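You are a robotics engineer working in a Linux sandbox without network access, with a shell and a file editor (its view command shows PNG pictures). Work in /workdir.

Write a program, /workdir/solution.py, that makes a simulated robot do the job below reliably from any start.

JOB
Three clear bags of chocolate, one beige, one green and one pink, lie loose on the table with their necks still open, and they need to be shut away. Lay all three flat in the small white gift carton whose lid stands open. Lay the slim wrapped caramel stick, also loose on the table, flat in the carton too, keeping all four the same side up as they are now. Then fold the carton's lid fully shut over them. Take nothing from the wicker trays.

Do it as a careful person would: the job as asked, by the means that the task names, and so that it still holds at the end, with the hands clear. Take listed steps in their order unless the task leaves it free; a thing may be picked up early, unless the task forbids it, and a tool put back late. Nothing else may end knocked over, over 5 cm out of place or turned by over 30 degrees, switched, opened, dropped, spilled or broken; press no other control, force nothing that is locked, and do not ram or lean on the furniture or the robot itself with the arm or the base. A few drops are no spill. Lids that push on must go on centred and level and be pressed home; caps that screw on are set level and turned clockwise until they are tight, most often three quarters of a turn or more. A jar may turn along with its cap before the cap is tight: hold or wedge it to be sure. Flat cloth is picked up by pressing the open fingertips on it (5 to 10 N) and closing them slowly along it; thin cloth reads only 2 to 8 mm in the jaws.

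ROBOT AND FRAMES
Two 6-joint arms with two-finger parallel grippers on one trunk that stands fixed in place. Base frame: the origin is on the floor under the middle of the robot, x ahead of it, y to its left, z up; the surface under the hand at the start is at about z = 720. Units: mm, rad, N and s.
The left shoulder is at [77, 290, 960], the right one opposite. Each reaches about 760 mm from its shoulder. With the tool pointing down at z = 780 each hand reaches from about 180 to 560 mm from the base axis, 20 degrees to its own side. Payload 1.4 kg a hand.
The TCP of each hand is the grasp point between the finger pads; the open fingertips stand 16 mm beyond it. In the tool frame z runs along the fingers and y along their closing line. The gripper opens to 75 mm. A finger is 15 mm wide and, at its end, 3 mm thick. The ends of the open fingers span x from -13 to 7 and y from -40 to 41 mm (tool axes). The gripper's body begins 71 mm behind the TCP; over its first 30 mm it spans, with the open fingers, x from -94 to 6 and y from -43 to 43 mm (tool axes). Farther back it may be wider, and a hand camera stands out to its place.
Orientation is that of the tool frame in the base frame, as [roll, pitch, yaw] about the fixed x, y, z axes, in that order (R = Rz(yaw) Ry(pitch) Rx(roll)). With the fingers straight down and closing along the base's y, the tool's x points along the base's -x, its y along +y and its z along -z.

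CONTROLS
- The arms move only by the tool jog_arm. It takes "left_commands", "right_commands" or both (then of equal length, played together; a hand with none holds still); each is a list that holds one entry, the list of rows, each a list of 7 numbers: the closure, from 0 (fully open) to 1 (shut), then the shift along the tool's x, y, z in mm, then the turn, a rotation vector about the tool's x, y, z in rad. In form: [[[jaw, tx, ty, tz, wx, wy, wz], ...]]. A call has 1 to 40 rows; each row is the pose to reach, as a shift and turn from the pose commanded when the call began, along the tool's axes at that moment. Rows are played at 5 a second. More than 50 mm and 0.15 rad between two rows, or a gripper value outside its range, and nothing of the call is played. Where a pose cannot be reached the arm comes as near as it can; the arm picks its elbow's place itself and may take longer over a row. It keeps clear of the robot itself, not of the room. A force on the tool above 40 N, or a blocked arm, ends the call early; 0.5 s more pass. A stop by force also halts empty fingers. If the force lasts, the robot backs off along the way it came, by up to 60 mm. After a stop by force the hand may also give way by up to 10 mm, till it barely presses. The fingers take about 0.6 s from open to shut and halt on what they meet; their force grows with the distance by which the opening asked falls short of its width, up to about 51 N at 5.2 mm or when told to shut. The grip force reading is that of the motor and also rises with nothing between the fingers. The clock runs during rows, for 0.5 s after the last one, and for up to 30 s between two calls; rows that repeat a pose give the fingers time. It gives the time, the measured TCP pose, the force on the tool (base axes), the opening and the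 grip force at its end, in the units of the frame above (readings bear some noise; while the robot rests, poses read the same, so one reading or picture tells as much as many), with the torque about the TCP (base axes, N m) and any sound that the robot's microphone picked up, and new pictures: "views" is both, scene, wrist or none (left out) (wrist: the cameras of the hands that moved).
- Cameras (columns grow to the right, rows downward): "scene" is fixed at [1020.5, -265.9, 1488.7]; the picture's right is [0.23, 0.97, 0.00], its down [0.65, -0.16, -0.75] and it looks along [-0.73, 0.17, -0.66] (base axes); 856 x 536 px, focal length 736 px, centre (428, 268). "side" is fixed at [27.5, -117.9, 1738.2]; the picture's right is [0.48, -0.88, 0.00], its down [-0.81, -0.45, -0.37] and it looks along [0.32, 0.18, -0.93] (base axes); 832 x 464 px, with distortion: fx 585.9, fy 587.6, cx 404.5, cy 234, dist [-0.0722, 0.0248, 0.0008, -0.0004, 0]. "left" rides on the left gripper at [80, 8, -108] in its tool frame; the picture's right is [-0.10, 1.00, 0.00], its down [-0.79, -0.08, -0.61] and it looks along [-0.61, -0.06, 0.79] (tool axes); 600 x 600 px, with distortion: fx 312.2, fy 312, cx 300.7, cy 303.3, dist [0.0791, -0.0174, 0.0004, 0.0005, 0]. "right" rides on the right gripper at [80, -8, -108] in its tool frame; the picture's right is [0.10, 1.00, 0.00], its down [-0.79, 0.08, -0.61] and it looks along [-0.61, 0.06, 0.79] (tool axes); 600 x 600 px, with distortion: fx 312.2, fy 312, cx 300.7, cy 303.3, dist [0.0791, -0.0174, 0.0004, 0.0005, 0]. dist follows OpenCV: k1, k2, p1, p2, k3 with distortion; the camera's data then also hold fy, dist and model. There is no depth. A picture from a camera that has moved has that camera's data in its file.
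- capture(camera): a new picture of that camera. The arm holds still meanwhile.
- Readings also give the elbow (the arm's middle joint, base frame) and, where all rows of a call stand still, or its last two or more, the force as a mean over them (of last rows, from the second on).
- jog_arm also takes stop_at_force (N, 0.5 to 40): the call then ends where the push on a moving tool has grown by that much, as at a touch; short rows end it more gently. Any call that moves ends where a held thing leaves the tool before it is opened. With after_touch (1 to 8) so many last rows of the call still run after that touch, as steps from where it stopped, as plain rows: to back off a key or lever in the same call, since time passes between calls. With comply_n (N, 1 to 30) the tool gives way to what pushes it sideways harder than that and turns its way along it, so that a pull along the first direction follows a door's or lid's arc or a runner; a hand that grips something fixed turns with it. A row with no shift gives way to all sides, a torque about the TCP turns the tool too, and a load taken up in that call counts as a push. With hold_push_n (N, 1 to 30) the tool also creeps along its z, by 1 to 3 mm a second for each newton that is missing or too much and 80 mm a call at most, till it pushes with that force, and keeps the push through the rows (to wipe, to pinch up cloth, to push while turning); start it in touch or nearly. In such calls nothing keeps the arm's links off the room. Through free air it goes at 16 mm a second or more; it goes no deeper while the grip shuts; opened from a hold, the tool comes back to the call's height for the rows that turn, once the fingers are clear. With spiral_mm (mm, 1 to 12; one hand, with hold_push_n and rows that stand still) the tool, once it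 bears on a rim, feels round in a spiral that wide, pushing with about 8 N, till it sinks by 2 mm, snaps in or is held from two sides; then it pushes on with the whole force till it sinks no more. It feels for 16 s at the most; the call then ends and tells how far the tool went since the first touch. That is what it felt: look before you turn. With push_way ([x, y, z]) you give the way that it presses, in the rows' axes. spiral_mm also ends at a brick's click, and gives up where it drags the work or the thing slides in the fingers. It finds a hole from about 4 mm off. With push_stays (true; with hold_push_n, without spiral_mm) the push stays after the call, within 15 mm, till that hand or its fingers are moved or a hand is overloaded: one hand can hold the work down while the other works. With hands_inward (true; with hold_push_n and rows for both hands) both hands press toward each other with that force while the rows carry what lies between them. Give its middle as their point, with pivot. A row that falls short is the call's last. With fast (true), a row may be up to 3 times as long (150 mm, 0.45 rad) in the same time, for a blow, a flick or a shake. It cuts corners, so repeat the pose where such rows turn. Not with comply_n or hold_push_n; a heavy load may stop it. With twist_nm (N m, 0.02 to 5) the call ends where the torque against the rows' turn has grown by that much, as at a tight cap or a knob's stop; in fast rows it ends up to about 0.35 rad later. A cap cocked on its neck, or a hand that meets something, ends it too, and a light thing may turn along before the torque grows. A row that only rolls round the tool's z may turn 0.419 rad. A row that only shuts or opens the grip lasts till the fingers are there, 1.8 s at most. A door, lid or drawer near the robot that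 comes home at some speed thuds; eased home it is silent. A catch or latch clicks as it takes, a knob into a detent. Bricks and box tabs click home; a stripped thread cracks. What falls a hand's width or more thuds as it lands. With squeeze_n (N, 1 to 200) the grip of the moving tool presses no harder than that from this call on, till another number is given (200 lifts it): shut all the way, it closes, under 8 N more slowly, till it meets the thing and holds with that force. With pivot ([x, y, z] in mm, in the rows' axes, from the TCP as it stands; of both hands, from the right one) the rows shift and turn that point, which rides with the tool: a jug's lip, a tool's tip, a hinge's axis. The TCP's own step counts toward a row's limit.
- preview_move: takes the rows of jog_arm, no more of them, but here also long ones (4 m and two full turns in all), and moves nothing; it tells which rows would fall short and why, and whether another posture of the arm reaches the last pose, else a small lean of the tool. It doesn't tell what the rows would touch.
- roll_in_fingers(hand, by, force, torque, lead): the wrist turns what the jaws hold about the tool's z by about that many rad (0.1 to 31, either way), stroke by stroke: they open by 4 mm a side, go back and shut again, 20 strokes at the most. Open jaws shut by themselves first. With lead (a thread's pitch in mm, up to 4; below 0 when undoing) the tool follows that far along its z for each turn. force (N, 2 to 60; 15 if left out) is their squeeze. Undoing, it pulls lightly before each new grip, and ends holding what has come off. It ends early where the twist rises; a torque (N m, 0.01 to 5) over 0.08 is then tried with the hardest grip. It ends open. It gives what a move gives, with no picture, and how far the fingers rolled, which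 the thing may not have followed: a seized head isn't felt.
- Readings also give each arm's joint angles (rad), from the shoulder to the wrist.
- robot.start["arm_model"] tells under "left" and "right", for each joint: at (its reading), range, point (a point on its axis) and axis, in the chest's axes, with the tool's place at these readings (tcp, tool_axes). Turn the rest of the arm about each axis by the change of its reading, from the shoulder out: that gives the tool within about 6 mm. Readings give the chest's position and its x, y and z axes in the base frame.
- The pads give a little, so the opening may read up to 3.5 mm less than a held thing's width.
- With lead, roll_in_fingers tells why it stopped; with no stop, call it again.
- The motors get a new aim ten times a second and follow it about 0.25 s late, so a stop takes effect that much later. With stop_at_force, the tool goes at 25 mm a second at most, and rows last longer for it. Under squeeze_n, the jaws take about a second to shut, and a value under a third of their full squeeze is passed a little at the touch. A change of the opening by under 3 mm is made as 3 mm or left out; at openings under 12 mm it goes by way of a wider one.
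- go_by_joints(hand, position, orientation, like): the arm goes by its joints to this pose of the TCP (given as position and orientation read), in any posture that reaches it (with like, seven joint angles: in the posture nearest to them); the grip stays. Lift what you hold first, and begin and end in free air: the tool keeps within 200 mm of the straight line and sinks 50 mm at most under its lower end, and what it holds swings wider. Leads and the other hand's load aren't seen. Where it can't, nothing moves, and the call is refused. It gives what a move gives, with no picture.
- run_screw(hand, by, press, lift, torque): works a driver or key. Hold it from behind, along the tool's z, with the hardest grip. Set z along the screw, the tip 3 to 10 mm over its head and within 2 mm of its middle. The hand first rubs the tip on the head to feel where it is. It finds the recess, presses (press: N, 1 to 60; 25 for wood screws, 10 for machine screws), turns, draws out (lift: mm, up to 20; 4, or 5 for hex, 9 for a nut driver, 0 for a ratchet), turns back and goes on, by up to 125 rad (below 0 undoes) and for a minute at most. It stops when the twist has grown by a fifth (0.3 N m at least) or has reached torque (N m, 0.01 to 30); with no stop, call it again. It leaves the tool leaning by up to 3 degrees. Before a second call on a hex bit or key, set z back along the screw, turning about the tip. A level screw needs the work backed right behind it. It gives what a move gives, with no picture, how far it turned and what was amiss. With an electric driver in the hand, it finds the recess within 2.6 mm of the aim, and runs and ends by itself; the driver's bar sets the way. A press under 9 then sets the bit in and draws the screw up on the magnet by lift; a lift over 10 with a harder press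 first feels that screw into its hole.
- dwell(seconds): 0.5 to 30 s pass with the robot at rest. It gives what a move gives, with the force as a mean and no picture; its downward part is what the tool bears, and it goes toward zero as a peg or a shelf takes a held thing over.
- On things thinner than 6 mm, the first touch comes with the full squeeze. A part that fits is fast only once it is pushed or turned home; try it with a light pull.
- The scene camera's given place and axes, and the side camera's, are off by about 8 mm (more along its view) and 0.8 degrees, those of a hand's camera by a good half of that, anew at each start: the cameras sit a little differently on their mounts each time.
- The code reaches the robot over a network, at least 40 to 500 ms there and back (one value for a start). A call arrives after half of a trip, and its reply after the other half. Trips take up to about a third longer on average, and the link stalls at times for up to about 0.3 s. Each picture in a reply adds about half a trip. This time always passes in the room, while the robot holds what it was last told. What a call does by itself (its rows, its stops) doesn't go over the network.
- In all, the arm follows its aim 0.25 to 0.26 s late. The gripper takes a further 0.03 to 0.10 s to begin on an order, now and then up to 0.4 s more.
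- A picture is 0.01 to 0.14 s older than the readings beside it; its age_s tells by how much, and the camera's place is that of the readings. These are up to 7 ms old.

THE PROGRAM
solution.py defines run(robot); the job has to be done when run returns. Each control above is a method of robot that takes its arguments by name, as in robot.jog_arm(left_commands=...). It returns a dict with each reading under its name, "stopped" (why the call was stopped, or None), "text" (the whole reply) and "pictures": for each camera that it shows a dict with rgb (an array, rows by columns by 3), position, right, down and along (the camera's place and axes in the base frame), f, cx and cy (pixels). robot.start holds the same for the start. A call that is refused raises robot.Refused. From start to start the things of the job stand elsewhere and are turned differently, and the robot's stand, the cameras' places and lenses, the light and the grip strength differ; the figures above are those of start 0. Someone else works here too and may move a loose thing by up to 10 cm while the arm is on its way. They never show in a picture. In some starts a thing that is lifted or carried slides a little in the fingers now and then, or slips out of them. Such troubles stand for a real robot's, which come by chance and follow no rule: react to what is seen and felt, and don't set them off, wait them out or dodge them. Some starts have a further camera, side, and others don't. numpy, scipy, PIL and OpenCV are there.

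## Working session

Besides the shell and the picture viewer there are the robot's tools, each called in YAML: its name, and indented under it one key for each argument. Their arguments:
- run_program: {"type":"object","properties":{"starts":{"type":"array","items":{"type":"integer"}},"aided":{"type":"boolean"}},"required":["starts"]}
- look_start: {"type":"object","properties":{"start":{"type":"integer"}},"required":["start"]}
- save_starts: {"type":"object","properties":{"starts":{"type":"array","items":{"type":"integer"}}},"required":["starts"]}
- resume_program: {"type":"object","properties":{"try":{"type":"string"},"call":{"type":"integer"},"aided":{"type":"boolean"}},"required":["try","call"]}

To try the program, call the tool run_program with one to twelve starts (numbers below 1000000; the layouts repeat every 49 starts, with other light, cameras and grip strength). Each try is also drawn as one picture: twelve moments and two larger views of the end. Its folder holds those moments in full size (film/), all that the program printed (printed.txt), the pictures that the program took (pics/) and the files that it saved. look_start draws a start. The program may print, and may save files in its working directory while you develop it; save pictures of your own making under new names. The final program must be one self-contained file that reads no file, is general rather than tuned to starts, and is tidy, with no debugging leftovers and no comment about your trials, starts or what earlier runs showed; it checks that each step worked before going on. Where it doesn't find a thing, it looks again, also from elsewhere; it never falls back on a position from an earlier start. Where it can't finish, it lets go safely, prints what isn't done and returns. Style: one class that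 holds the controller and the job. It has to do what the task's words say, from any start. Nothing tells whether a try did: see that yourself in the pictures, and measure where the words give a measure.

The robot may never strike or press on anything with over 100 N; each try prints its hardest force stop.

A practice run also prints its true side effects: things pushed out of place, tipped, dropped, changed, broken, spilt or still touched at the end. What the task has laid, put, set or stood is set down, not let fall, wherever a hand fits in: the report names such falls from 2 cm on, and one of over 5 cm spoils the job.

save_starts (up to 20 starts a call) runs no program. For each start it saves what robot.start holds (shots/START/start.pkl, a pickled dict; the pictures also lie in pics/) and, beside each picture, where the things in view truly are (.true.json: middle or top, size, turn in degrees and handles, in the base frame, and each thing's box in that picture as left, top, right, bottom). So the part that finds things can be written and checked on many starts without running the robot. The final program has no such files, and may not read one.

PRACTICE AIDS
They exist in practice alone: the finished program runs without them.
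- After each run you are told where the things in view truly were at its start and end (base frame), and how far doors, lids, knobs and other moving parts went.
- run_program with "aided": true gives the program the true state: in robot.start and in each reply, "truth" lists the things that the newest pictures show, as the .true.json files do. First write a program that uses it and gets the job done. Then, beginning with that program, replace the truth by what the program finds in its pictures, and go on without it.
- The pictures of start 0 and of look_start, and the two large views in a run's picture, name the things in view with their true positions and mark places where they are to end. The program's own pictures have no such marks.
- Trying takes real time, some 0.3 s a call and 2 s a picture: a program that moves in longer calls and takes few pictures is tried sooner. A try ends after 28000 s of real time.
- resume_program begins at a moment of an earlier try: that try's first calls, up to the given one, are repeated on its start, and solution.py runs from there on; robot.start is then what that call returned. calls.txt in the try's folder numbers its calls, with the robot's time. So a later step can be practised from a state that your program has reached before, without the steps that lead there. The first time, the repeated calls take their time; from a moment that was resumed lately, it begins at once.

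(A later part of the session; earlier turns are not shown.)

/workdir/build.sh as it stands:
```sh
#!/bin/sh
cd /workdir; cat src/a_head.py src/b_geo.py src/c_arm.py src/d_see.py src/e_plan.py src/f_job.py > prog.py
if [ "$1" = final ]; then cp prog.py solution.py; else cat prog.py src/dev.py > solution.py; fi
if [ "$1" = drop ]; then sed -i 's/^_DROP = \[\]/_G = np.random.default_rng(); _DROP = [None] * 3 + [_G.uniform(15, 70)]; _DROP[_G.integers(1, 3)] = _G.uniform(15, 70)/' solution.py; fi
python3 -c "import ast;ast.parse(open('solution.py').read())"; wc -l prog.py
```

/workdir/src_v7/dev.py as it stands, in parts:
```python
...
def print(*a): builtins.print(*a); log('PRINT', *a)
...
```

```bash
cd /workdir && sed -n 860,1230p solution.py
```

```text
        level = np.clip((middles[..., 2] - radii - TABLE) // 20, 1, 14).astype(int)
        depth = radii + 10 + 3 * np.minimum(level, 4) - self.clutter[(level, *self.cells(middles))]
        return (np.maximum(depth, 0) * np.where(level < 4, 1, 0.5)).max(-1)

    @staticmethod
    def cells(points):
        """Where points lie in the maps of the table, whose cells are 10 mm wide."""
        cell = np.round((np.clip(points[..., :2] - AREA_MIDDLE, np.negative(AREA), AREA) + AREA) / 10)
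        return cell[..., 0].astype(int), cell[..., 1].astype(int)

    def toll(self, arm, ways):
        """Cost of ways through six postures each, and by how much each comes too near to something."""
        joints = np.concatenate([np.linspace(ways[:, i], ways[:, i + 1], count, axis=1)
                                 for i, count in enumerate((8, 11, 16, 11, 8))], 1)
        middles, radii = self.balls(arm, joints, self.opening(arm), arm.held)
        carton = self.carton_boxes(self.carton.lid) if self.carton else []
        pairs = [(ARM_BALLS, self.robot_boxes(arm)), (ARM_BALLS, carton), (None, arm.held and carton),
                 (None, self.packet_boxes()), (None, [(pose(), (2000, 2000, TABLE))])]
        gaps = np.array([self.gap(middles[:, :, :n], radii[:n], boxes) for n, boxes in pairs if boxes])
        steps = norm(np.diff(middles[:, :, [0, ARM_BALLS - 1]], axis=1), axis=-1).mean(-1)
        gone = np.pad(steps, ((0, 0), (1, 0))).cumsum(1)
        # A way that begins or ends close to something has to draw away from it by degrees.
        wanted = np.minimum(*(np.clip(0, gap, gap + way / 3) + way / 12 - 2
                              for gap, way in ((gaps[..., :1], gone), (gaps[..., -1:], gone[:, -1:] - gone))))
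        short = sum(np.maximum(np.minimum(wanted, room) - gaps, 0) for room in (22, 8, 3)).max(0)
        intrusion, tight = self.intrusion(middles, radii), np.maximum(30 - gaps.min(0), 0)
        lack = np.maximum(short.max(1), (intrusion.max(1) - intrusion[:, [0, -1]].max(1)) / 2)
        cost = gone[:, -1] + 15 * lack ** 2 + 60 * short.mean(1) + 5 * tight.mean(1)
        cost += 20 * np.maximum(steps - 30, 0).max(1) + 10 * intrusion.max(1) + 40 * intrusion.mean(1)
        if arm.held:
            cost += (steps * np.maximum(middles[:, 1:, 0, 2] - TABLE - 75, 0)).sum(1) / 20
        return cost, lack

    def route(self, arm, goal):
        """Joint angles along a short, low and clear way to the goal: a plain one, bent if need be."""
        start = self.joints(arm)
        rise, fall, x, y = grid((0, 35, 80, 150), (0, 35, 130), *[span(170, 85 if arm.held else 120)] * 2)
        first = self.joints_for(arm, shift(z=rise) @ self.tool_at(arm, start))[0]
        last = self.joints_for(arm, shift(z=fall) @ self.tool_at(arm, goal))[0]
        middles = [self.joints_for(arm, shift(x, y) @ self.tool_at(arm, first + part * (last - first)))[0]
                   for part in (0.2, 0.8)]
        ways = np.stack(np.broadcast_arrays(start, first, *middles, last, goal), 1)
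        for spread in (0.35, 0.3, 0.2, 0.2, 0.12, 0.12, 0.06, 0.06):
            cost, lack = self.toll(arm, ways)
            order = np.argsort(cost)
            ways = ways[np.tile(order[:6], 20)]
            if lack[order[0]] < 5:
                break
            bends = self.random.normal(0, spread, (114, 4, 6)) * self.random.random((114, 4, 1)) ** 2
            bent = np.clip(ways[6:, 1:5] + bends, *arm.limits)
            ways[6:, 1:5] = self.joints_for(arm, self.tool_at(arm, bent))[0]
        if lack[order[0]] > 14:
            raise RuntimeError(f"the {arm.hand} arm has no clear way")
        return ways[0, 1:]

    # ------------------------------------------------------------------ choosing poses

    def strain(self, arm, joints, room, gap, intrusion):
        """Cost of postures near the arm's limits, near obstacles or like ones that failed."""
        cost = 2 * ramp(room, 0.2, 0) ** 2 + 4 * ramp(gap, 16, 0) ** 2 + intrusion / 5 + (intrusion / 9) ** 2
        for hand, tried in self.tried:
            cost = cost + (hand == arm.hand) * ramp(abs(joints - tried).max(-1), 0.3, 0)
        return np.where((gap > 2) & (room > 0.02), cost, np.inf)

    def rate(self, arm, tools, opening, rise, but=None):
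        """Cost of coming straight down by rise to each tool pose; infinite where that can't be."""
        joints, room = self.joints_for(arm, tools)
        cost, near = np.full(room.shape, np.inf), room > 0.03
        if not near.any():
            return cost
        joints, opening = joints[near], np.broadcast_to(opening, near.shape)[near]
        boxes = self.obstacles(arm, but) + self.carton_boxes(self.carton.lid)
        way, room = self.joints_for(arm, shift(z=np.linspace(rise, 0, 4))[:, None] @ tools[near])
        # The robot keeps off its own trunk by the pose that it reads, not by the true one.
        gap = self.gap(*self.balls(arm, joints - self.misreading(arm, joints), opening), boxes[:1]) - 6
        for posture in way:
            middles, radii = self.balls(arm, posture, opening)
            over_table = (middles[..., 2] - radii - TABLE + 4)[:, TIP_BALLS:].min(1)
            gap = np.min([gap, over_table, self.gap(middles, radii, boxes)], 0)
        cost[near] = self.strain(arm, joints, room.min(0), gap, self.intrusion(middles, radii))
        return cost

    def viewpoints(self, arm, target, distances=(290, 360, 450), margin=70):
        """Roomy postures in which the hand's camera sees the target past the fingers, best first."""
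        facing, pitch, lean, far = grid(np.arange(24) * 15 * DEG, np.arange(-15, 46, 15) * DEG,
                                        np.arange(-1, 2) * 25 * DEG, distances)
        sight = carry(arm.mount, np.outer(far, [0, -np.sin(20 * DEG), np.cos(20 * DEG)]))
        joints, room = self.joints_for(arm, hand_pose(pose(target), facing, pitch, lean) @ pose(TIP - sight))
        middles, radii = self.balls(arm, joints, JAW)
        good = ((room > 0.1) & ((middles[..., 2] - radii).min(1) > TABLE + 1.8 * margin)
                & (self.gap(middles, radii, self.obstacles(arm)) > margin / 2)
                & (self.intrusion(middles, radii) == 0))
        if self.clutter is None:
            good &= norm((middles - arm.points[0])[..., :2], axis=-1).max(1) < 460
            good &= abs(middles[..., 1]).max(1) < 360
        if self.carton:
            into = inv(self.carton.frame)
            eyes = (into @ self.tool_at(arm, joints) @ arm.mount)[:, :3, 3]
            good &= self.gap(middles, radii, self.carton_boxes(self.carton.lid)) > margin
            seeing = good & unobstructed(place_of(into, target), eyes, self.carton.lid)
            # To calibrate, views of the lid's back will do where there are few others.
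            good = good if self.clutter is None and seeing.sum() < 18 else seeing
        return joints[good][np.argsort((far / 200 + abs(lean) + pitch - room)[good])]

    def berths(self, shape):
        """Frames in which a packet may come down on the stack in the carton, and their costs."""
        side, swing, roll, nod = grid((-1, 1), np.arange(-2, 3) * 8 * DEG,
                                      np.arange(-2, 3) * 6 * DEG, np.arange(-1, 2) * 4 * DEG)
        height = self.stack_height() + abs(roll) * shape.film[1] + abs(nod) * shape.film[0] / 2
        across = 0.6 * np.clip(self.packed[-1].frame[0, 3], -20, 20) if self.packed else 0
        frames = (self.carton.frame @ shift(across) @ spin("z", side * np.pi / 2 + swing)
                  @ shift(1, 0, height) @ spin("x", roll) @ spin("y", nod))
        return frames, (abs(swing) / 12 + abs(roll) / 6 + abs(nod) / 3) / DEG

    def stack_height(self):
        return FLOOR + sum(packet.shape.thick for packet in self.packed)

    def free_spots(self, packet=None):
        """Frames on bare table where a packet can wait for a better grip."""
        spots = on_table(*grid(np.arange(280, 600, 60), np.arange(-240, 370, 60), np.arange(8) * np.pi / 4))
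        bare = self.clutter[0][self.cells(spots[:, :3, 3])] > 70
        return spots[bare & (self.gap(spots[:, None, :3, 3], 80, self.neighbours(packet)) > 0)]

    def plan_grip(self, packet, frame=None):
        """The hand and grip that best bring a packet into the carton, or else to a spot between."""
        shape, frame = packet.shape, packet.frame if frame is None else frame
        arms = sorted(self.arms.values(), key=lambda arm: apart(frame, pose(arm.points[0])))
        along, facing, pitch = (a[:, None] for a in grid((-45, -28, -12, 5, 20), (0, np.pi),
                                                         np.arange(-45, 46, 7.5) * DEG))
        skew, lean, spare = grid(np.linspace(-1, 1, 7) * SKEW, np.arange(-1, 2) * 4 * DEG, (26, 12))
        opening = np.minimum(shape.grip / np.cos(skew) + 20 * np.tan(abs(skew)) + spare, JAW)
        holds = hand_pose(shift(along), facing, pitch)
        grips = hand_pose(shift(along), facing + skew, pitch, lean)
        awkward = ((pitch - 8 * DEG) / (35 * DEG)) ** 2 + ((along + 12) / 28) ** 2
        berths, price = self.berths(shape)
        take = np.array([self.rate(arm, frame @ grips, opening, 60, packet) for arm in arms])
        take += awkward + 1.5 * abs(skew / SKEW) ** 1.5 + abs(lean) / (2.5 * DEG) + (spare < 20)
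        straightened = carry(frame @ grips @ inv(holds), outline_of(shape))
        take += 3 * abs(skew / SKEW) * ramp(self.gap(straightened, 8, self.neighbours(packet)), 2, -4)
        # Both fingers must meet the packet's edges, and nothing else as they close.
        stagger = shape.grip / 2 * np.tan(abs(skew))
        closing = np.linspace(opening, shape.grip, 4, axis=1)[..., None] * [0, 0.5, 0]
        swept = carry(frame @ grips, TIP + np.hstack([closing, -closing]))
        take[:, (along - stagger < 12 - shape.film[0]) | (along + stagger > 26)
             | (self.gap(swept, 4, self.neighbours(packet)) < 0)] = np.inf
        put = np.array([self.rate(arm, berths @ holds, shape.grip + RELEASE, 50, packet) for arm in arms])
        # A hand that is pitched far sees its load edge on, and so lays it down less exactly.
        onward, spots = (put + price).min(2, keepdims=True) + 5 * ramp(pitch / DEG, 35, 45), [None]
        if (take + onward).min() > take.min() + 3.5:
            spots += list(self.free_spots(packet))
            rests = [np.array([self.rate(arm, spot @ holds, JAW, 60, packet) for arm in arms])
                     for spot in spots[1:]]
            onward = np.dstack([onward] + [2.5 + apart(spot, frame) / 300 + (rest + awkward + onward).min()
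                                           + rest for spot, rest in zip(spots[1:], rests)])
        cost = take.min(2) + onward.min(2)
        i, j = np.unravel_index(cost.argmin(), cost.shape)
        return Record(cost=cost.min(), arm=arms[i], hold=holds[j, 0], spot=spots[onward[i, j].argmin()],
                      grip=grips[j, take[i, j].argmin()], opening=opening[take[i, j].argmin()])

    def plan_pass(self, giver, taker, grip):
        """The frame in mid air at which one hand can take, with this grip, what the other holds."""
        x, y, z, yaw, roll, turn = grid((330, 400, 470), span(60, 60), (880, 940), span(40, 20) * DEG,
                                        np.outer((-1, 1), (60, 90, 120)) * DEG, np.arange(24) * 15 * DEG)
        frames, cost = shift(x, y, z) @ spin("z", yaw) @ spin("x", roll) @ spin("z", turn), z / 100
        for arm, tools in ((giver, frames @ inv(giver.held.frame)), (taker, frames @ grip)):
            joints, room = self.joints_for(arm, tools @ shift(z=np.array([0, -PART]))[:, None])
            middles, radii = self.balls(arm, joints, JAW)
            gap = self.gap(middles, radii, self.robot_boxes(arm)[:3] + self.carton_boxes(self.carton.lid))
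            cost += self.strain(arm, joints, room / 2, gap - 15, self.intrusion(middles, radii)).max(0)
        if not np.isfinite(cost).any():
            raise RuntimeError("the hands have no room to meet")
        return frames[cost.argmin()]

    def plan_fold(self):
        """The hand, and the tool poses in which its shut fingers lead the lid's edge down."""
        behind, offset, facing, pitch, lean = grid((32, 24, 16), (-45, 0, 45), np.arange(24) * 15 * DEG,
                                                   np.arange(-20, 41, 12) * DEG, np.arange(-2, 3) * 15 * DEG)
        hands, lid = hand_pose(np.eye(4), facing, pitch, lean), self.carton.lid
        angles = np.linspace(lid, min(lid, 6 * DEG), int(lid / (10 * DEG)) + 2)
        slant = np.arctan2(-hands[:, 2, 2], hands[:, 0, 2])[:, None]
        edge = shift(HALF_WIDTH - LID * np.cos(angles), offset[:, None], RIM + 3 + LID * np.sin(angles))
        lap = np.minimum(angles, slant)
        arcs = edge @ shift(18 * np.cos(lap), 0, -18 * np.sin(lap)) @ hands[:, None]
        start = shift(behind[:, None] * np.sin(lid), 0, 20 * max(np.cos(lid), 0)) @ arcs[:, :1]
        tools, costs = self.carton.frame @ np.concatenate([start, arcs], 1), []
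        for arm in self.arms.values():
            joints, room = self.joints_for(arm, tools[:, 1:])
            cost = np.where(room.min(1) > 0.03, self.rate(arm, tools[:, 0], 0.0, 30), np.inf)
            near = np.isfinite(cost)
            middles, radii = self.balls(arm, joints[near], 0.0)
            gaps = [self.gap(middles[:, i, TIP_BALLS:], radii[TIP_BALLS:],
                             self.obstacles(arm) + self.carton_boxes(angle))
                    for i, angle in enumerate(angles)]
            cost[near] += self.strain(arm, joints[near, 0], room[near].min(1), np.min(gaps, 0),
                                      self.intrusion(middles, radii).max(1))
            costs.append(cost + abs(offset) / 60 + 2 * (1 + hands[:, 2, 2]) + np.maximum(hands[:, 0, 0], 0)
                         + 2 * np.maximum(hands[:, 0, 2], 0) + (32 - behind) / 8)
        return self.cheapest(costs, tools)

    def plan_push(self, start, length, but=None):
        """The hand, and the tool poses in which its shut fingertips go along a frame's x axis."""
        facing, pitch, lean = (a[:, None] * DEG
                               for a in grid(range(0, 360, 20), range(-30, 46, 15), span(24, 12)))
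        tools = hand_pose(start @ shift(np.linspace(0, length, 3)), facing, pitch, lean)
        return self.cheapest([np.where(self.joints_for(arm, tools[:, -1])[1] > 0.03, 0, np.inf)
                              + self.rate(arm, tools if but else tools[:, :1], 0.0, 45, but).max(1)
                              + (abs(np.cos(facing)) / 2 + abs(pitch) + abs(lean))[:, 0]
                              for arm in self.arms.values()], tools)

    def plan_shove(self, away):
        """The push from within, on one of its walls, that slides the carton about this way."""
        way = np.round(np.arctan2(*(away @ self.carton.frame[:2, :2])[::-1]) / (np.pi / 2)) * np.pi / 2
        wall = abs(np.cos(way)) * HALF_WIDTH + abs(np.sin(way)) * HALF_LENGTH
        start = self.carton.frame @ spin("z", way) @ shift(wall - 17, 0, RIM - 13)
        length = SHOVE - apart(self.carton.frame, self.home)
        return self.plan_push(start, length + 9) if length > 15 else Record(cost=np.inf)

    def plan_drag(self, packet):
        """The drag on its top that brings a packet from the carton's wall or rim onto the stack."""
        if not self.in_carton(packet.frame) or packet.frame[2, 3] < TABLE + self.stack_height() - 14:
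            return Record(cost=np.inf)
        x, y = (self.carton.frame - packet.frame)[:2, 3]
        start = pose(place_of(packet.frame, [packet.shape.sweet_at, 0, 4])) @ spin("z", np.arctan2(y, x))
        plan = self.plan_push(start, np.hypot(x, y), packet)
        plan.cost += 2 * self.pushes + apart(self.carton.frame, self.home) / 5
        return plan

    def plan_nudge(self, packet, limit):
        """The push on a packet's edge, or drag on its top, that best slides it over bare table.

        None if no such move, with the grip after it, costs less than the limit.
        """
        shape, boxes, best = packet.shape, self.neighbours(packet), None
        moves = [(shift(side % 2 * shape.sweet_at) @ spin("z", side * np.pi / 2)
                  @ shift(-shape.film[side % 2] - 16), NUDGE, 0) for side in range(4)]
        moves += [(shift(shape.sweet_at, 0, 4) @ spin("z", way * np.pi / 4), far * NUDGE, far + 1.5)
                  for far, way in product((1, 2), range(8))]
        bare = min(self.clutter[0][self.cells(carry(packet.frame, outline_of(shape)))].min() + 45, 0)
        for start, length, price in moves:
            start = packet.frame @ start
            passed = pose(np.outer((0.5, 1), length * start[:3, 0])) @ packet.frame
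            halfway, outline = outlines = carry(passed, outline_of(shape))
            track = np.vstack([halfway, place_of(start @ shift(np.arange(0, 20, 4)), np.zeros(3))])
            if min(self.clutter[0][self.cells(outline)].min() - bare, self.gap(outline, 15, boxes),
                   self.clutter[1][self.cells(outlines)].min(), self.gap(track, 4, boxes)) > 0:
                plan = self.plan_push(start, length + 10, packet)
                cost = price + plan.cost
                if cost < limit:
                    cost += self.plan_grip(packet, passed[-1]).cost
                if cost < limit:
                    best, limit = plan, cost
        return best

    def cheapest(self, costs, tools):
        i, j = np.unravel_index(np.argmin(costs), np.shape(costs))
        return Record(cost=np.min(costs), arm=list(self.arms.values())[i], tools=tools[j])

    # ------------------------------------------------------------------ getting ready

    def park(self, arm):
        """Draw an arm back, high and to its own side, with its camera on the table."""
        side = HANDS[arm.hand]
        self.travel(arm, self.joints_for(arm, hand_pose(shift(330, 300 * side, 1005), -0.8 * side, 0.3))[0])
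        self.set_jaw(arm, JAW)

    def make_way(self, arm=None):
        """Park every arm but this one."""
        for other in self.arms.values():
            if other is not arm:
                self.park(other)

    def find_carton(self, cameras):
        """Search for the carton with these cameras, and failing that with the hands' from elsewhere."""
        fit = self.search_carton([self.look(name) for name in cameras])
        laden = any(arm.held for arm in self.arms.values())
        for (x, y), arm in product(SEARCH, self.arms.values()):
            if not (fit or laden) and y * HANDS[arm.hand] > -100:
                fit = self.search_carton(self.peek(arm, x, y))
        if not fit:
            raise RuntimeError("the carton is not to be seen")
        return fit

    def prepare(self):
        """Find the carton, calibrate the arms and cameras on it and map the table."""
        self.make_way()
        self.carton = self.find_carton(self.nudges)
        views = []
        for arm in self.arms.values():
            self.calibrate(arm, views)
        for name in self.nudges:
            view = self.look(name)
            nudge = self.register(view, 60)
            if nudge is not None:
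                self.nudges[name] = nudge @ self.nudges[name]
                views.append(view)
        self.note_packets(views)
        self.map_clutter(views)
        self.home = self.carton.frame

    def calibrate(self, arm, views):
        """Add views of the carton from unlike postures till they agree on the arm's errors."""
        for view in self.tour(arm, self.viewpoints(arm, place_of(self.carton.frame, [15, 0, 55])), 12):
            fit = self.sight_carton(view, (0,) if views else (0, np.pi))
            if fit:
                view.carton, view.ridges = inv(view.camera) @ fit.frame, None
                view.weight = np.linalg.cholesky(inv(4 * fit.spread + np.diag([0.5] * 3 + [6e-6] * 3))).T
                views.append(view)
                self.carton.frame = self.fit_arms(views)
                own = [view for view in views if view.name == arm.hand]
                if len(own) >= 5 and max(view.miss for view in views) < 4:
                    return self.park(arm)
                if len(own) >= 5:
                    del views[np.argmax([view.miss for view in views])]
        raise RuntimeError(f"the {arm.hand} hand's views of the carton disagree")

    def fit_arms(self, views):
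        """Fit the arms' errors to their views of the carton and fingertips. Gives the carton's frame."""
        arms = [arm for arm in self.arms.values() if any(view.name == arm.hand for view in views)]
        groups = [[view for view in views if view.name == arm.hand] for arm in arms]
        tips = [self.fingertips(arm, group) for arm, group in zip(arms, groups)]
        cartons = np.array([view.carton for view in views])
        weights = np.array([view.weight for view in views])
        guess = levelled(views[0].camera @ cartons[0])

        def apply(x):
            for arm, own in zip(arms, x[3:].reshape(-1, 21)):
                arm.offset, arm.sag = own[:6] * MISREAD, SAG * (1 + 0.4 * own[6:12])
                arm.mount = arm.given_mount @ pose(3.5 * own[12:15], 0.35 * DEG * own[15:18])
                arm.base += (self.chain(arm, HOME)[0] - self.tool_at(arm, HOME))[:3, 3] + 2 * own[18:]
            carton = guess @ shift(*30 * x[:2]) @ spin("z", x[2] / 20)
            cameras = np.concatenate([self.tool_at(arm, np.array([view.joints for view in group])) @ arm.mount
                                      for arm, group in zip(arms, groups)])
            errors = inv(carton) @ cameras @ cartons
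            return carton, cameras, np.c_[errors[:, :3, 3], turn_of(errors)]

        def misfit(x):
            errors = (weights @ apply(x)[2][..., None]).ravel()
            pixels = [project(group[0], SEEN_TIPS, arm.mount) - seen
                      for arm, group, seen in zip(arms, groups, tips)]
            return np.r_[errors, np.arcsinh(np.ravel(pixels)), x[3:]]

        carton, cameras, errors = apply(least_squares(misfit, np.zeros(3 + 21 * len(arms)), max_nfev=30).x)
        for view, camera, error in zip(views, cameras, errors):
            view.camera, view.miss = camera, norm(error[:3])
        return carton

    def peek(self, arm, x, y):
        """Look at a place on the table from some side and park again. Gives that view, if any."""
        views = list(self.tour(arm, self.random.permutation(self.viewpoints(arm, (x, y, TABLE + 5))[:30]), 1))
        self.park(arm)
        return views

    def survey(self):
        """With both arms out of the way, see where the carton and the loose packets are now."""
        self.make_way()
        views = [self.look(name) for name in (*self.nudges, *HANDS)]
        self.track_carton(views, 0.83)
        self.note_packets(views)
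        return views

    def push(self, plan, deepest):
        """Come down with shut fingers beside or on a thing and slide it along."""
        arm = plan.arm
        self.tried.append((arm.hand, self.joints_for(arm, plan.tools[0])[0]))
        self.pushes += 1
        self.make_way(arm)
        self.set_jaw(arm, 0)
        self.travel(arm, self.joints_for(arm, shift(z=40) @ plan.tools[0])[0])
        self.slide(arm, shift(z=26) @ plan.tools[0])
        height = self.lower(arm, plan.tools[0], deepest)
        self.follow(arm, self.joints_for(arm, shift(z=0.6 * height - 3) @ plan.tools[1:])[0], 6)
```

```bash
cd /workdir && sed -n 1230,1604p solution.py
```

```text
        self.follow(arm, self.joints_for(arm, shift(z=0.6 * height - 3) @ plan.tools[1:])[0], 6)
        self.lift(arm, 45)

    def shove_carton(self, away):
        """Slide the carton a little, about this way, to make room for a hand. Tells whether it could."""
        plan = self.plan_shove(away)
        if np.isfinite(plan.cost):
            self.push(plan, 0)
        return np.isfinite(plan.cost)

    # ------------------------------------------------------------------ packing

    def find(self, shape):
        """The loose packet of this shape that is best taken next, looked for till one shows."""
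        def doubt(packet):
            return 20 * ramp(packet.score, 1.8, 1.25)

        def found():
            return [packet for packet in self.loose if packet.shape is shape]

        views = self.survey()
        for (x, y), arm in product([packet.frame[:2, 3] for packet in found()] + SEARCH, self.arms.values()):
            if y * HANDS[arm.hand] > -100 and not any(doubt(packet) < 12 for packet in found()):
                views += self.peek(arm, x, y)
                self.note_packets(views)
        if not found():
            raise RuntimeError(f"no loose {shape.name} is to be seen")
        return min(found(), key=lambda packet: 10 * np.tanh(self.plan_grip(packet).cost / 10) + doubt(packet))

    def find_stray(self):
        """Locate from two sides the packet that slipped or was laid askew; it may lie on something."""
        self.survey()
        stray, sights = self.stray, []
        arm, shape = stray.arm, stray.shape
        ends = np.array([[shape.sweet_at + x * shape.sweet[0], 0, shape.thick - 1] for x in (-1, 1)])
        postures = self.viewpoints(arm, place_of(levelled(stray.frame), [0, 0, 15]), (230, 280), 30)
        for view in self.tour(arm, postures[:40], 5):
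            self.register(view, 12)
            packet = self.read_side(view, self.fit_stray(view))
            if packet.sweet < 0.45 or packet.colour < 0.5:
                continue
            sights.append(np.vstack([view.camera[:3, 3], carry(packet.frame, ends)]))
            for earlier in sights[:-1]:
                eyes, feet, necks = np.stack([earlier, sights[-1]], 1)
                found = np.array([crossing(eyes, feet), crossing(eyes, necks)])
                way, miss = found[1] - found[0], project(view, found) - project(view, sights[-1][1:])
                if (norm(eyes[1] - eyes[0]) > 70 and abs(miss).max() < 4
                        and abs(norm(way) - 2 * shape.sweet[0]) < 6):
                    stray.frame = packet.frame = self.settle(
                        pose(found.mean(0)) @ spin("z", np.arctan2(way[1], way[0]))
                        @ spin("y", -np.arcsin(way[2] / norm(way))) @ pose(-ends.mean(0)))
                    self.loose = [other for other in self.loose if apart(other.frame, packet.frame) > 30]
                    return packet
        self.stray = None
        raise RuntimeError(f"the {shape.name} is not where it was left")

    def settle(self, frame):
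        """A measured frame, made level if it lies about flat on the table or on the stack."""
        level = self.stack_height() if self.in_carton(frame) else 0
        flat = abs(frame[2, 3] - TABLE - level) < 5 and abs(frame[2, 0]) < 0.12
        return shift(z=level) @ levelled(frame) if flat else frame

    def refind(self, views, packet, reaches):
        """Bring a packet's frame and colour up to date by the first close view that shows it in reach.

        Its size in the picture tells its distance, which makes up for an error in the hand's height.
        """
        shape, frame, looks = packet.shape, packet.frame, (0.3, packet.rosy) if self.stray else (1.0, None)
        for view in views:
            for reach in reaches:
                rough = self.fit_packet(view, shape, shift(z=5) @ frame, reach, 9 * DEG, *looks).frame
                frames = along_ray(view, rough, rough[2, 3] + span(12, 3))
                seen = self.best_packet(view, shape, frames, 10, 4 * DEG, *looks)
                if seen.total > 0.72 + reach / 200 and apart(rough, frame) < reach - 2:
                    seen = self.read_side(view, seen)
                    packet.frame = shift(z=(frame - seen.frame)[2, 3]) @ seen.frame
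                    packet.shape, packet.rosy = seen.shape, seen.rosy
                    return
        raise RuntimeError(f"the {shape.name} is not where it was seen")

    def close_up(self, arm, frame, near):
        """Postures that bring a hand's camera close over a frame, those near this one first."""
        choices = self.viewpoints(arm, place_of(frame, [0, 0, 5]), (230, 280, 340), 30)[:25]
        return choices[np.argsort(norm(choices - near, axis=1))]

    def approach(self, packet):
        """Bring the hand that is to take a packet near it. Gives the plan for the grip."""
        plan, arm = self.plan_grip(packet), None
        for _ in range(2):
            if plan.arm is not arm:
                arm = plan.arm
                self.make_way(arm)
                postures = self.close_up(arm, packet.frame, self.joints_for(arm, packet.frame @ plan.grip)[0])
                if len(postures):
                    self.refind(self.tour(arm, postures, 2), packet, (26, 60))
                plan = self.plan_grip(packet)
        return plan

    def make_room(self, packet, cost):
        """Where a grip is awkward, slide the packet or else the carton. Tells whether it did."""
        if cost > 3 and packet.frame[2, 3] < TABLE + 1 and not self.in_carton(packet.frame):
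            plan = self.plan_nudge(packet, cost - 2 * self.pushes)
            if plan:
                self.push(plan, 20)
                self.stray = None
                return True
        if cost > 6 > self.plan_drag(packet).cost:
            self.push(self.plan_drag(packet), 20)
            return True
        if np.isfinite(cost):
            return False
        away = (self.carton.frame - packet.frame)[:2, 3]
        if norm(away) > 200 or not self.shove_carton(away):
            raise RuntimeError(f"no grip brings the {packet.shape.name} to the carton")
        return True

    def pick(self, packet, plan):
        """Grip a packet by its long edges, with the fingertips on what it lies on, and lift it."""
        arm, neck = plan.arm, packet.frame[:3, 0]
        self.tried.append((arm.hand, self.joints_for(arm, packet.frame @ plan.grip)[0]))
        self.make_way(arm)
        self.set_jaw(arm, plan.opening)
        self.travel(arm, self.joints_for(arm, shift(z=34) @ packet.frame @ plan.grip)[0])
        self.refind([self.look(arm.hand)], packet, (26,))
        if neck @ packet.frame[:3, 0] < 0:
            raise RuntimeError(f"the {packet.shape.name} seems to lie the other way round")
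        tool = packet.frame @ plan.grip
        if self.packed and self.in_carton(packet.frame):
            # The fingertips stay above the stack, so as not to take that along.
            tool = shift(z=max(TABLE + self.stack_height() + 7 - place_of(tool, TIP)[2], 0)) @ tool
        self.slide(arm, shift(z=22) @ tool)
        self.lower(arm, tool, 20 if packet.frame[2, 3] < TABLE + 5 else 4)
        self.set_jaw(arm, 0)
        if not self.holds(arm, packet.shape):
            raise RuntimeError(f"the {arm.hand} hand has missed the {packet.shape.name}")
        arm.held = Record(shape=packet.shape, rosy=packet.rosy, frame=inv(plan.hold),
                          origin=packet.frame @ plan.hold)
        self.loose, self.stray = [other for other in self.loose if other is not packet], None
        self.lift(arm, 35)
        self.check_hold(arm, self.look(arm.hand), 1.0)

    def holds(self, arm, shape):
        return -6 < self.opening(arm) - shape.grip < 10

    def check_hold(self, arm, view, film):
        """Feel that the packet is still in the fingers and, unless it shows edge on, see how it lies."""
        held, tool = arm.held, self.tool_at(arm)
        if not self.holds(arm, held.shape):
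            raise RuntimeError(f"the {held.shape.name} has slipped out of the {arm.hand} hand")
        if (inv(held.frame) @ arm.mount)[2, 3] < 42:
            return
        squashed = Record(**vars(held.shape))
        squashed.film, squashed.sweet = np.array([squashed.film, squashed.sweet]) * [1, 0.9]
        hanging = tool @ held.frame @ shift(z=-3)
        near, far = (self.fit_packet(view, squashed, hanging, reach, 15.5 * DEG, film, held.rosy)
                     for reach in (5, 18))
        # Where the film doesn't show, edges behind the packet can pass for the sweet's ends.
        seen = far if film or far.total > near.total + 0.1 else near
        if seen.sweet < 0.35:
            raise RuntimeError(f"the {held.shape.name} lies askew in the {arm.hand} hand")
        held.frame = held.frame @ inv(hanging) @ seen.frame

    def landing(self, arm, spots):
        """The tool pose that lays the held packet on the stack or, given spots, on one or else back."""
        shape = arm.held.shape
        frames, price = self.berths(shape) if spots is None else (spots, 0)
        tools = frames @ inv(arm.held.frame)
        cost = price + self.rate(arm, tools, shape.grip + RELEASE, 40)
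        cost += 0.3 * norm(self.joints_for(arm, tools)[0] - self.joints(arm), axis=1)
        if np.isfinite(cost).any():
            return tools[cost.argmin()]
        if spots is None:
            raise RuntimeError(f"the {shape.name} can't be laid in as it is held")
        return arm.held.origin

    def set_down(self, arm, tool, rise):
        """Come straight down by rise to the tool pose, let go at the touch and go up again."""
        self.travel(arm, self.joints_for(arm, shift(z=rise) @ tool)[0])
        self.slide(arm, shift(z=rise - 4) @ tool)
        self.slide(arm, shift(z=17) @ tool)
        if not -14 < self.lower(arm, tool, 20) < 12:
            raise RuntimeError(f"the {arm.held.shape.name} does not come to rest where it should")
        self.set_jaw(arm, self.opening(arm) + RELEASE)
        self.part_with(arm, False)
        self.lift(arm, rise + 10)
        self.set_jaw(arm, JAW)

    def part_with(self, arm, fallen):
        """Note that a hand is empty; its packet is stray till it is known where that lies."""
        held, arm.held, self.slips = arm.held, None, self.slips + fallen
        self.stray = Record(arm=arm, shape=held.shape, rosy=held.rosy, doubtful=fallen,
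                            frame=self.tool_at(arm) @ held.frame)

    def set_aside(self, arm, spots):
        """Lay the held packet on one of these spots on the table."""
        self.set_down(arm, self.landing(arm, spots), 32)
        if not self.in_carton(self.stray.frame):
            self.stray = None

    def turn_over(self, giver):
        """Pass the held packet to the other hand, which takes it from beneath and lays it down."""
        held, taker = giver.held, next(arm for arm in self.arms.values() if arm is not giver)
        taken = place_of(inv(held.frame), [-3, 0, 16])[0]
        along, facing = (taken - 29, np.pi) if taken > -13 else (taken + 29, 0)
        hold = hand_pose(shift(along), facing, 15 * DEG)
        grip, rests = shift(z=held.shape.thick + 10) @ spin("x", np.pi) @ hold, self.free_spots() @ hold
        cost = self.rate(taker, rests, JAW, 40)
        if not np.isfinite(cost).any():
            raise RuntimeError(f"there is no room to turn the {held.shape.name} back over")
        give = self.plan_pass(giver, taker, grip) @ inv(held.frame)
        self.travel(giver, self.joints_for(giver, give)[0])
        self.check_hold(giver, self.look(giver.hand), 0.0)
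        take = self.tool_at(giver) @ held.frame @ grip
        self.travel(taker, self.joints_for(taker, take @ shift(z=-PART))[0])
        self.slide(taker, take)
        self.set_jaw(taker, 0)
        keeper, other = (taker, giver) if self.holds(taker, held.shape) else (giver, taker)
        self.set_jaw(other, JAW)
        if keeper is taker:
            giver.held, taker.held, held.frame, held.origin = None, held, inv(hold), rests[cost.argmin()]
        self.slide(other, self.tool_at(other) @ shift(z=-PART))
        self.park(other)
        self.set_aside(keeper, self.free_spots())

    def lay(self, arm):
        """Lay the held packet on the stack in the carton. Gives it as it is then seen."""
        held, level = arm.held, self.stack_height()
        tool = self.landing(arm, None)
        self.travel(arm, self.joints_for(arm, shift(*20 * tool[:2, 0], RIM + 28 - level) @ tool)[0])
        view = self.look(arm.hand)
        self.check_hold(arm, view, 0.0)
        cover(view.hidden, project(view, carry(self.tool_at(arm) @ held.frame, outline_of(held.shape)[:10])))
        self.track_carton([view], 0.7)
        self.set_down(arm, self.landing(arm, None), RIM + 16 - level)
        frame = shift(z=level) @ levelled(self.stray.frame)
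        for posture in self.close_up(arm, frame, self.joints(arm))[:1]:
            self.travel(arm, posture)
        view = self.look(arm.hand)
        self.register(view, 12)
        return self.fit_packet(view, held.shape, frame, 24, 15.5 * DEG, 0.0, held.rosy)

    def count_in(self, packet, across=16, room=10):
        """Count a packet as packed if it lies this near the carton's middle line and clear of its ends."""
        frame = inv(self.carton.frame) @ packet.frame
        inside = abs(carry(frame, outline_of(packet.shape))) < [HALF_WIDTH, HALF_LENGTH - room, RIM + 2]
        if not (inside.all() and packet.sweet > 0.5 and abs(frame[0, 3]) < across):
            return False
        self.stray.frame = frame
        self.packed.append(self.stray)
        self.stray, self.tried, self.pushes = None, [], 0
        return True

    def leave_stray(self, packet):
        """Count a stray packet in if it lies on an undisturbed stack, or if nothing can be done about it."""
        level, disturbed = packet.frame[2, 2] > 0.999, self.pushes and self.packed
        if not (self.stray.doubtful or disturbed) and self.count_in(packet, 16, 4 if level else 10):
            return True
        if (min(self.plan_grip(packet).cost, self.plan_drag(packet).cost) < 6
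                or not self.count_in(packet, HALF_WIDTH, 4)):
            return False
        self.packed[-1].doubtful = True
        return True

    def unpack(self, arm):
        """Lay what was taken out of the carton on the table; the packet under it is to be checked anew."""
        self.set_aside(arm, self.free_spots())
        if self.packed and not self.stray:
            self.stray, self.tried, self.pushes = self.packed.pop(), [], 0
            self.stray.frame = self.carton.frame @ self.stray.frame

    def advance(self, packet):
        """Bring a packet onto the stack or, if one grip won't do, a step nearer to that."""
        plan = self.approach(packet)
        if self.make_room(packet, plan.cost):
            return
        self.pick(packet, plan)
        if packet.shape.sweet == LABEL:
            self.turn_over(plan.arm)
        elif self.in_carton(packet.frame):
            self.unpack(plan.arm)
        elif plan.spot is not None:
            self.set_aside(plan.arm, plan.spot[None])
        else:
            self.count_in(self.lay(plan.arm))

    def pack(self, count):
        """Work on till the carton holds so many packets: first the bags, then the stick."""
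        for _ in range(6):
            shape = BAG if len(self.packed) < 3 else STICK
            packet = self.find_stray() if self.stray else self.find(shape)
            if not (self.stray and self.leave_stray(packet)):
                self.advance(packet)
            if len(self.packed) == count:
                return
        raise RuntimeError(f"the {shape.name} does not lie in the carton yet")

    # ------------------------------------------------------------------ the lid

    def see_lid(self, arm):
        """Look at the carton and measure how far its lid stands open."""
        for view in self.tour(arm, self.viewpoints(arm, place_of(self.carton.frame, [0, 0, RIM]))[:30], 3):
            fits = [self.match_carton([view], self.carton.frame, lids * DEG, 40, 15.5 * DEG)[0]
                    for lids in (np.arange(2), np.arange(4, 40, 4), np.arange(40, 151, 6))]
            fit = self.best_fit([max(fits, key=lambda fit: fit.share)], 0.7)
            if fit:
                self.carton = Record(frame=levelled(fit.frame), lid=max(fit.lid, 0))
                return
        raise RuntimeError("the lid is not to be seen")

    def shut_lid(self):
        """Fold the lid down with the fingertips, press it home and see that it is shut."""
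        self.survey()
        if self.carton.lid < 20 * DEG and apart(self.carton.frame, self.home) > SHOVE:
            raise RuntimeError("pressing the lid again might push the carton out of place")
        plan = self.plan_fold()
        if plan.cost > 4 and self.shove_carton(np.array([1.0, 0])):
            self.survey()
            plan = self.plan_fold()
        if not np.isfinite(plan.cost):
            raise RuntimeError("no hand reaches round the lid")
        arm, tools = plan.arm, plan.tools
        self.set_jaw(arm, 0)
        joints = self.joints_for(arm, tools)[0]
        self.travel(arm, joints[0])
        self.follow(arm, joints[1:], 8)
        shut = shift(z=TABLE + RIM + 1 - place_of(tools[-1], TIP)[2]) @ tools[-1]
        felt = (self.lower(arm, shut, 24, firm=1.6) - 4) / LID
        self.lift(arm, 60)
        self.carton.lid = 0.0
        self.see_lid(arm)
        self.carton.lid = max(self.carton.lid, felt)
        if self.carton.lid > 3 * DEG:
            raise RuntimeError(f"the lid stands {self.carton.lid / DEG:.0f} degrees open")

    # ------------------------------------------------------------------ the job

    def let_go(self):
        """After a failed step: put back what is held, open the hands and raise them."""
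        for arm in self.arms.values():
            if arm.held and self.holds(arm, arm.held.shape):
                self.set_aside(arm, self.free_spots())
            elif arm.held:
                self.part_with(arm, True)
            depth = TABLE + RIM + 10 - place_of(self.tool_at(arm), TIP)[2]
            if depth > 0:
                self.set_jaw(arm, max(arm.jaw, self.opening(arm) + RELEASE))
                self.lift(arm, depth + 12)

    def attempt(self, step, *arguments):
        """Do a step, anew after each setback. Tells whether it was done."""
        for _ in range(7):
            try:
                self.let_go()
                step(*arguments)
                return True
            except (RuntimeError, np.linalg.LinAlgError, self.robot.Refused) as setback:
                print(f"Setback: {setback}.")
        return False

    def run(self):
        steps = [("finding the carton", self.prepare)]
        steps += [(f"laying the {which} in", self.pack, count)
                  for count, which in enumerate(("first bag", "second bag", "third bag", STICK.name), 1)]
        steps += [("shutting the lid", self.shut_lid)]
        while steps and self.attempt(*steps[0][1:]):
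            del steps[0]
        for arm in self.arms.values():
            self.attempt(self.park, arm)
        undone = [f"making sure that a {p.shape.name} lies flat" for p in self.packed if p.doubtful]
        undone += [step[0] for step in steps]
        print("Not done: " + ", ".join(undone) + "." if undone else "The job is done.")


def run(robot):
    CartonPacker(robot).run()
```

```bash
cd /workdir && tail -c 120 src/b_geo.py | cat -A | tail -5; head -c 60 src/c_arm.py | cat -A | head -4
python3 - <<'E'
import re
s=open('src/b_geo.py').read().rstrip('\n')+'\n'
open('src/b_geo.py','w').write(s)
c=open('src/c_arm.py').read().lstrip('\n')
open('src/c_arm.py','w').write('\n\n'+c)
E
./build.sh final
python3 - <<'E'
import ast,re,collections
s=open('/workdir/solution.py').read()
print('triple blanks',len(re.findall(r'\n\n\n\n',s)), 'trailing ws', len(re.findall(r' +\n',s)))
t=ast.parse(s)
names=[]
for n in ast.walk(t):
    if isinstance(n,ast.FunctionDef): names.append(n.name)
for n in t.body:
    if isinstance(n,ast.Assign):
        for x in ast.walk(n.targets[0]):
            if isinstance(x,ast.Name): names.append(x.id)
    if isinstance(n,(ast.Import,ast.ImportFrom)):
        names+=[a.asname or a.name for a in n.names]
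print('unused',[n for n in names if len(re.findall(r'\b'+n+r'\b',s))<2])
for f in ast.walk(t):
    if isinstance(f,ast.FunctionDef):
        st={x.id for x in ast.walk(f) if isinstance(x,ast.Name) and isinstance(x.ctx,ast.Store)}|{a.arg for a in f.args.args}
        ld={x.id for x in ast.walk(f) if isinstance(x,ast.Name) and isinstance(x.ctx,ast.Load)}
        u=st-ld-{'_','self'}
        if u: print(f.name,u)
E
cp solution.py final_v7.py; rm -rf src_v7; cp -r src src_v7; md5sum solution.py; df -h /workdir | tail -1
```

```text
] * count$
    seen = unobstructed(np.array(points), eye, lid)$
    return np.array(points)[seen], np.array(along)[seen]$
$
$
$
class CartonPacker:$
    """The robot's controller and the 1603 prog.py
triple blanks 0 trailing ws 0
unused ['__init__']
c99fc8a2024a3270a85397c2f8e9d97d  solution.py
/dev/vda        252G  4.1G   78G   6% /
```

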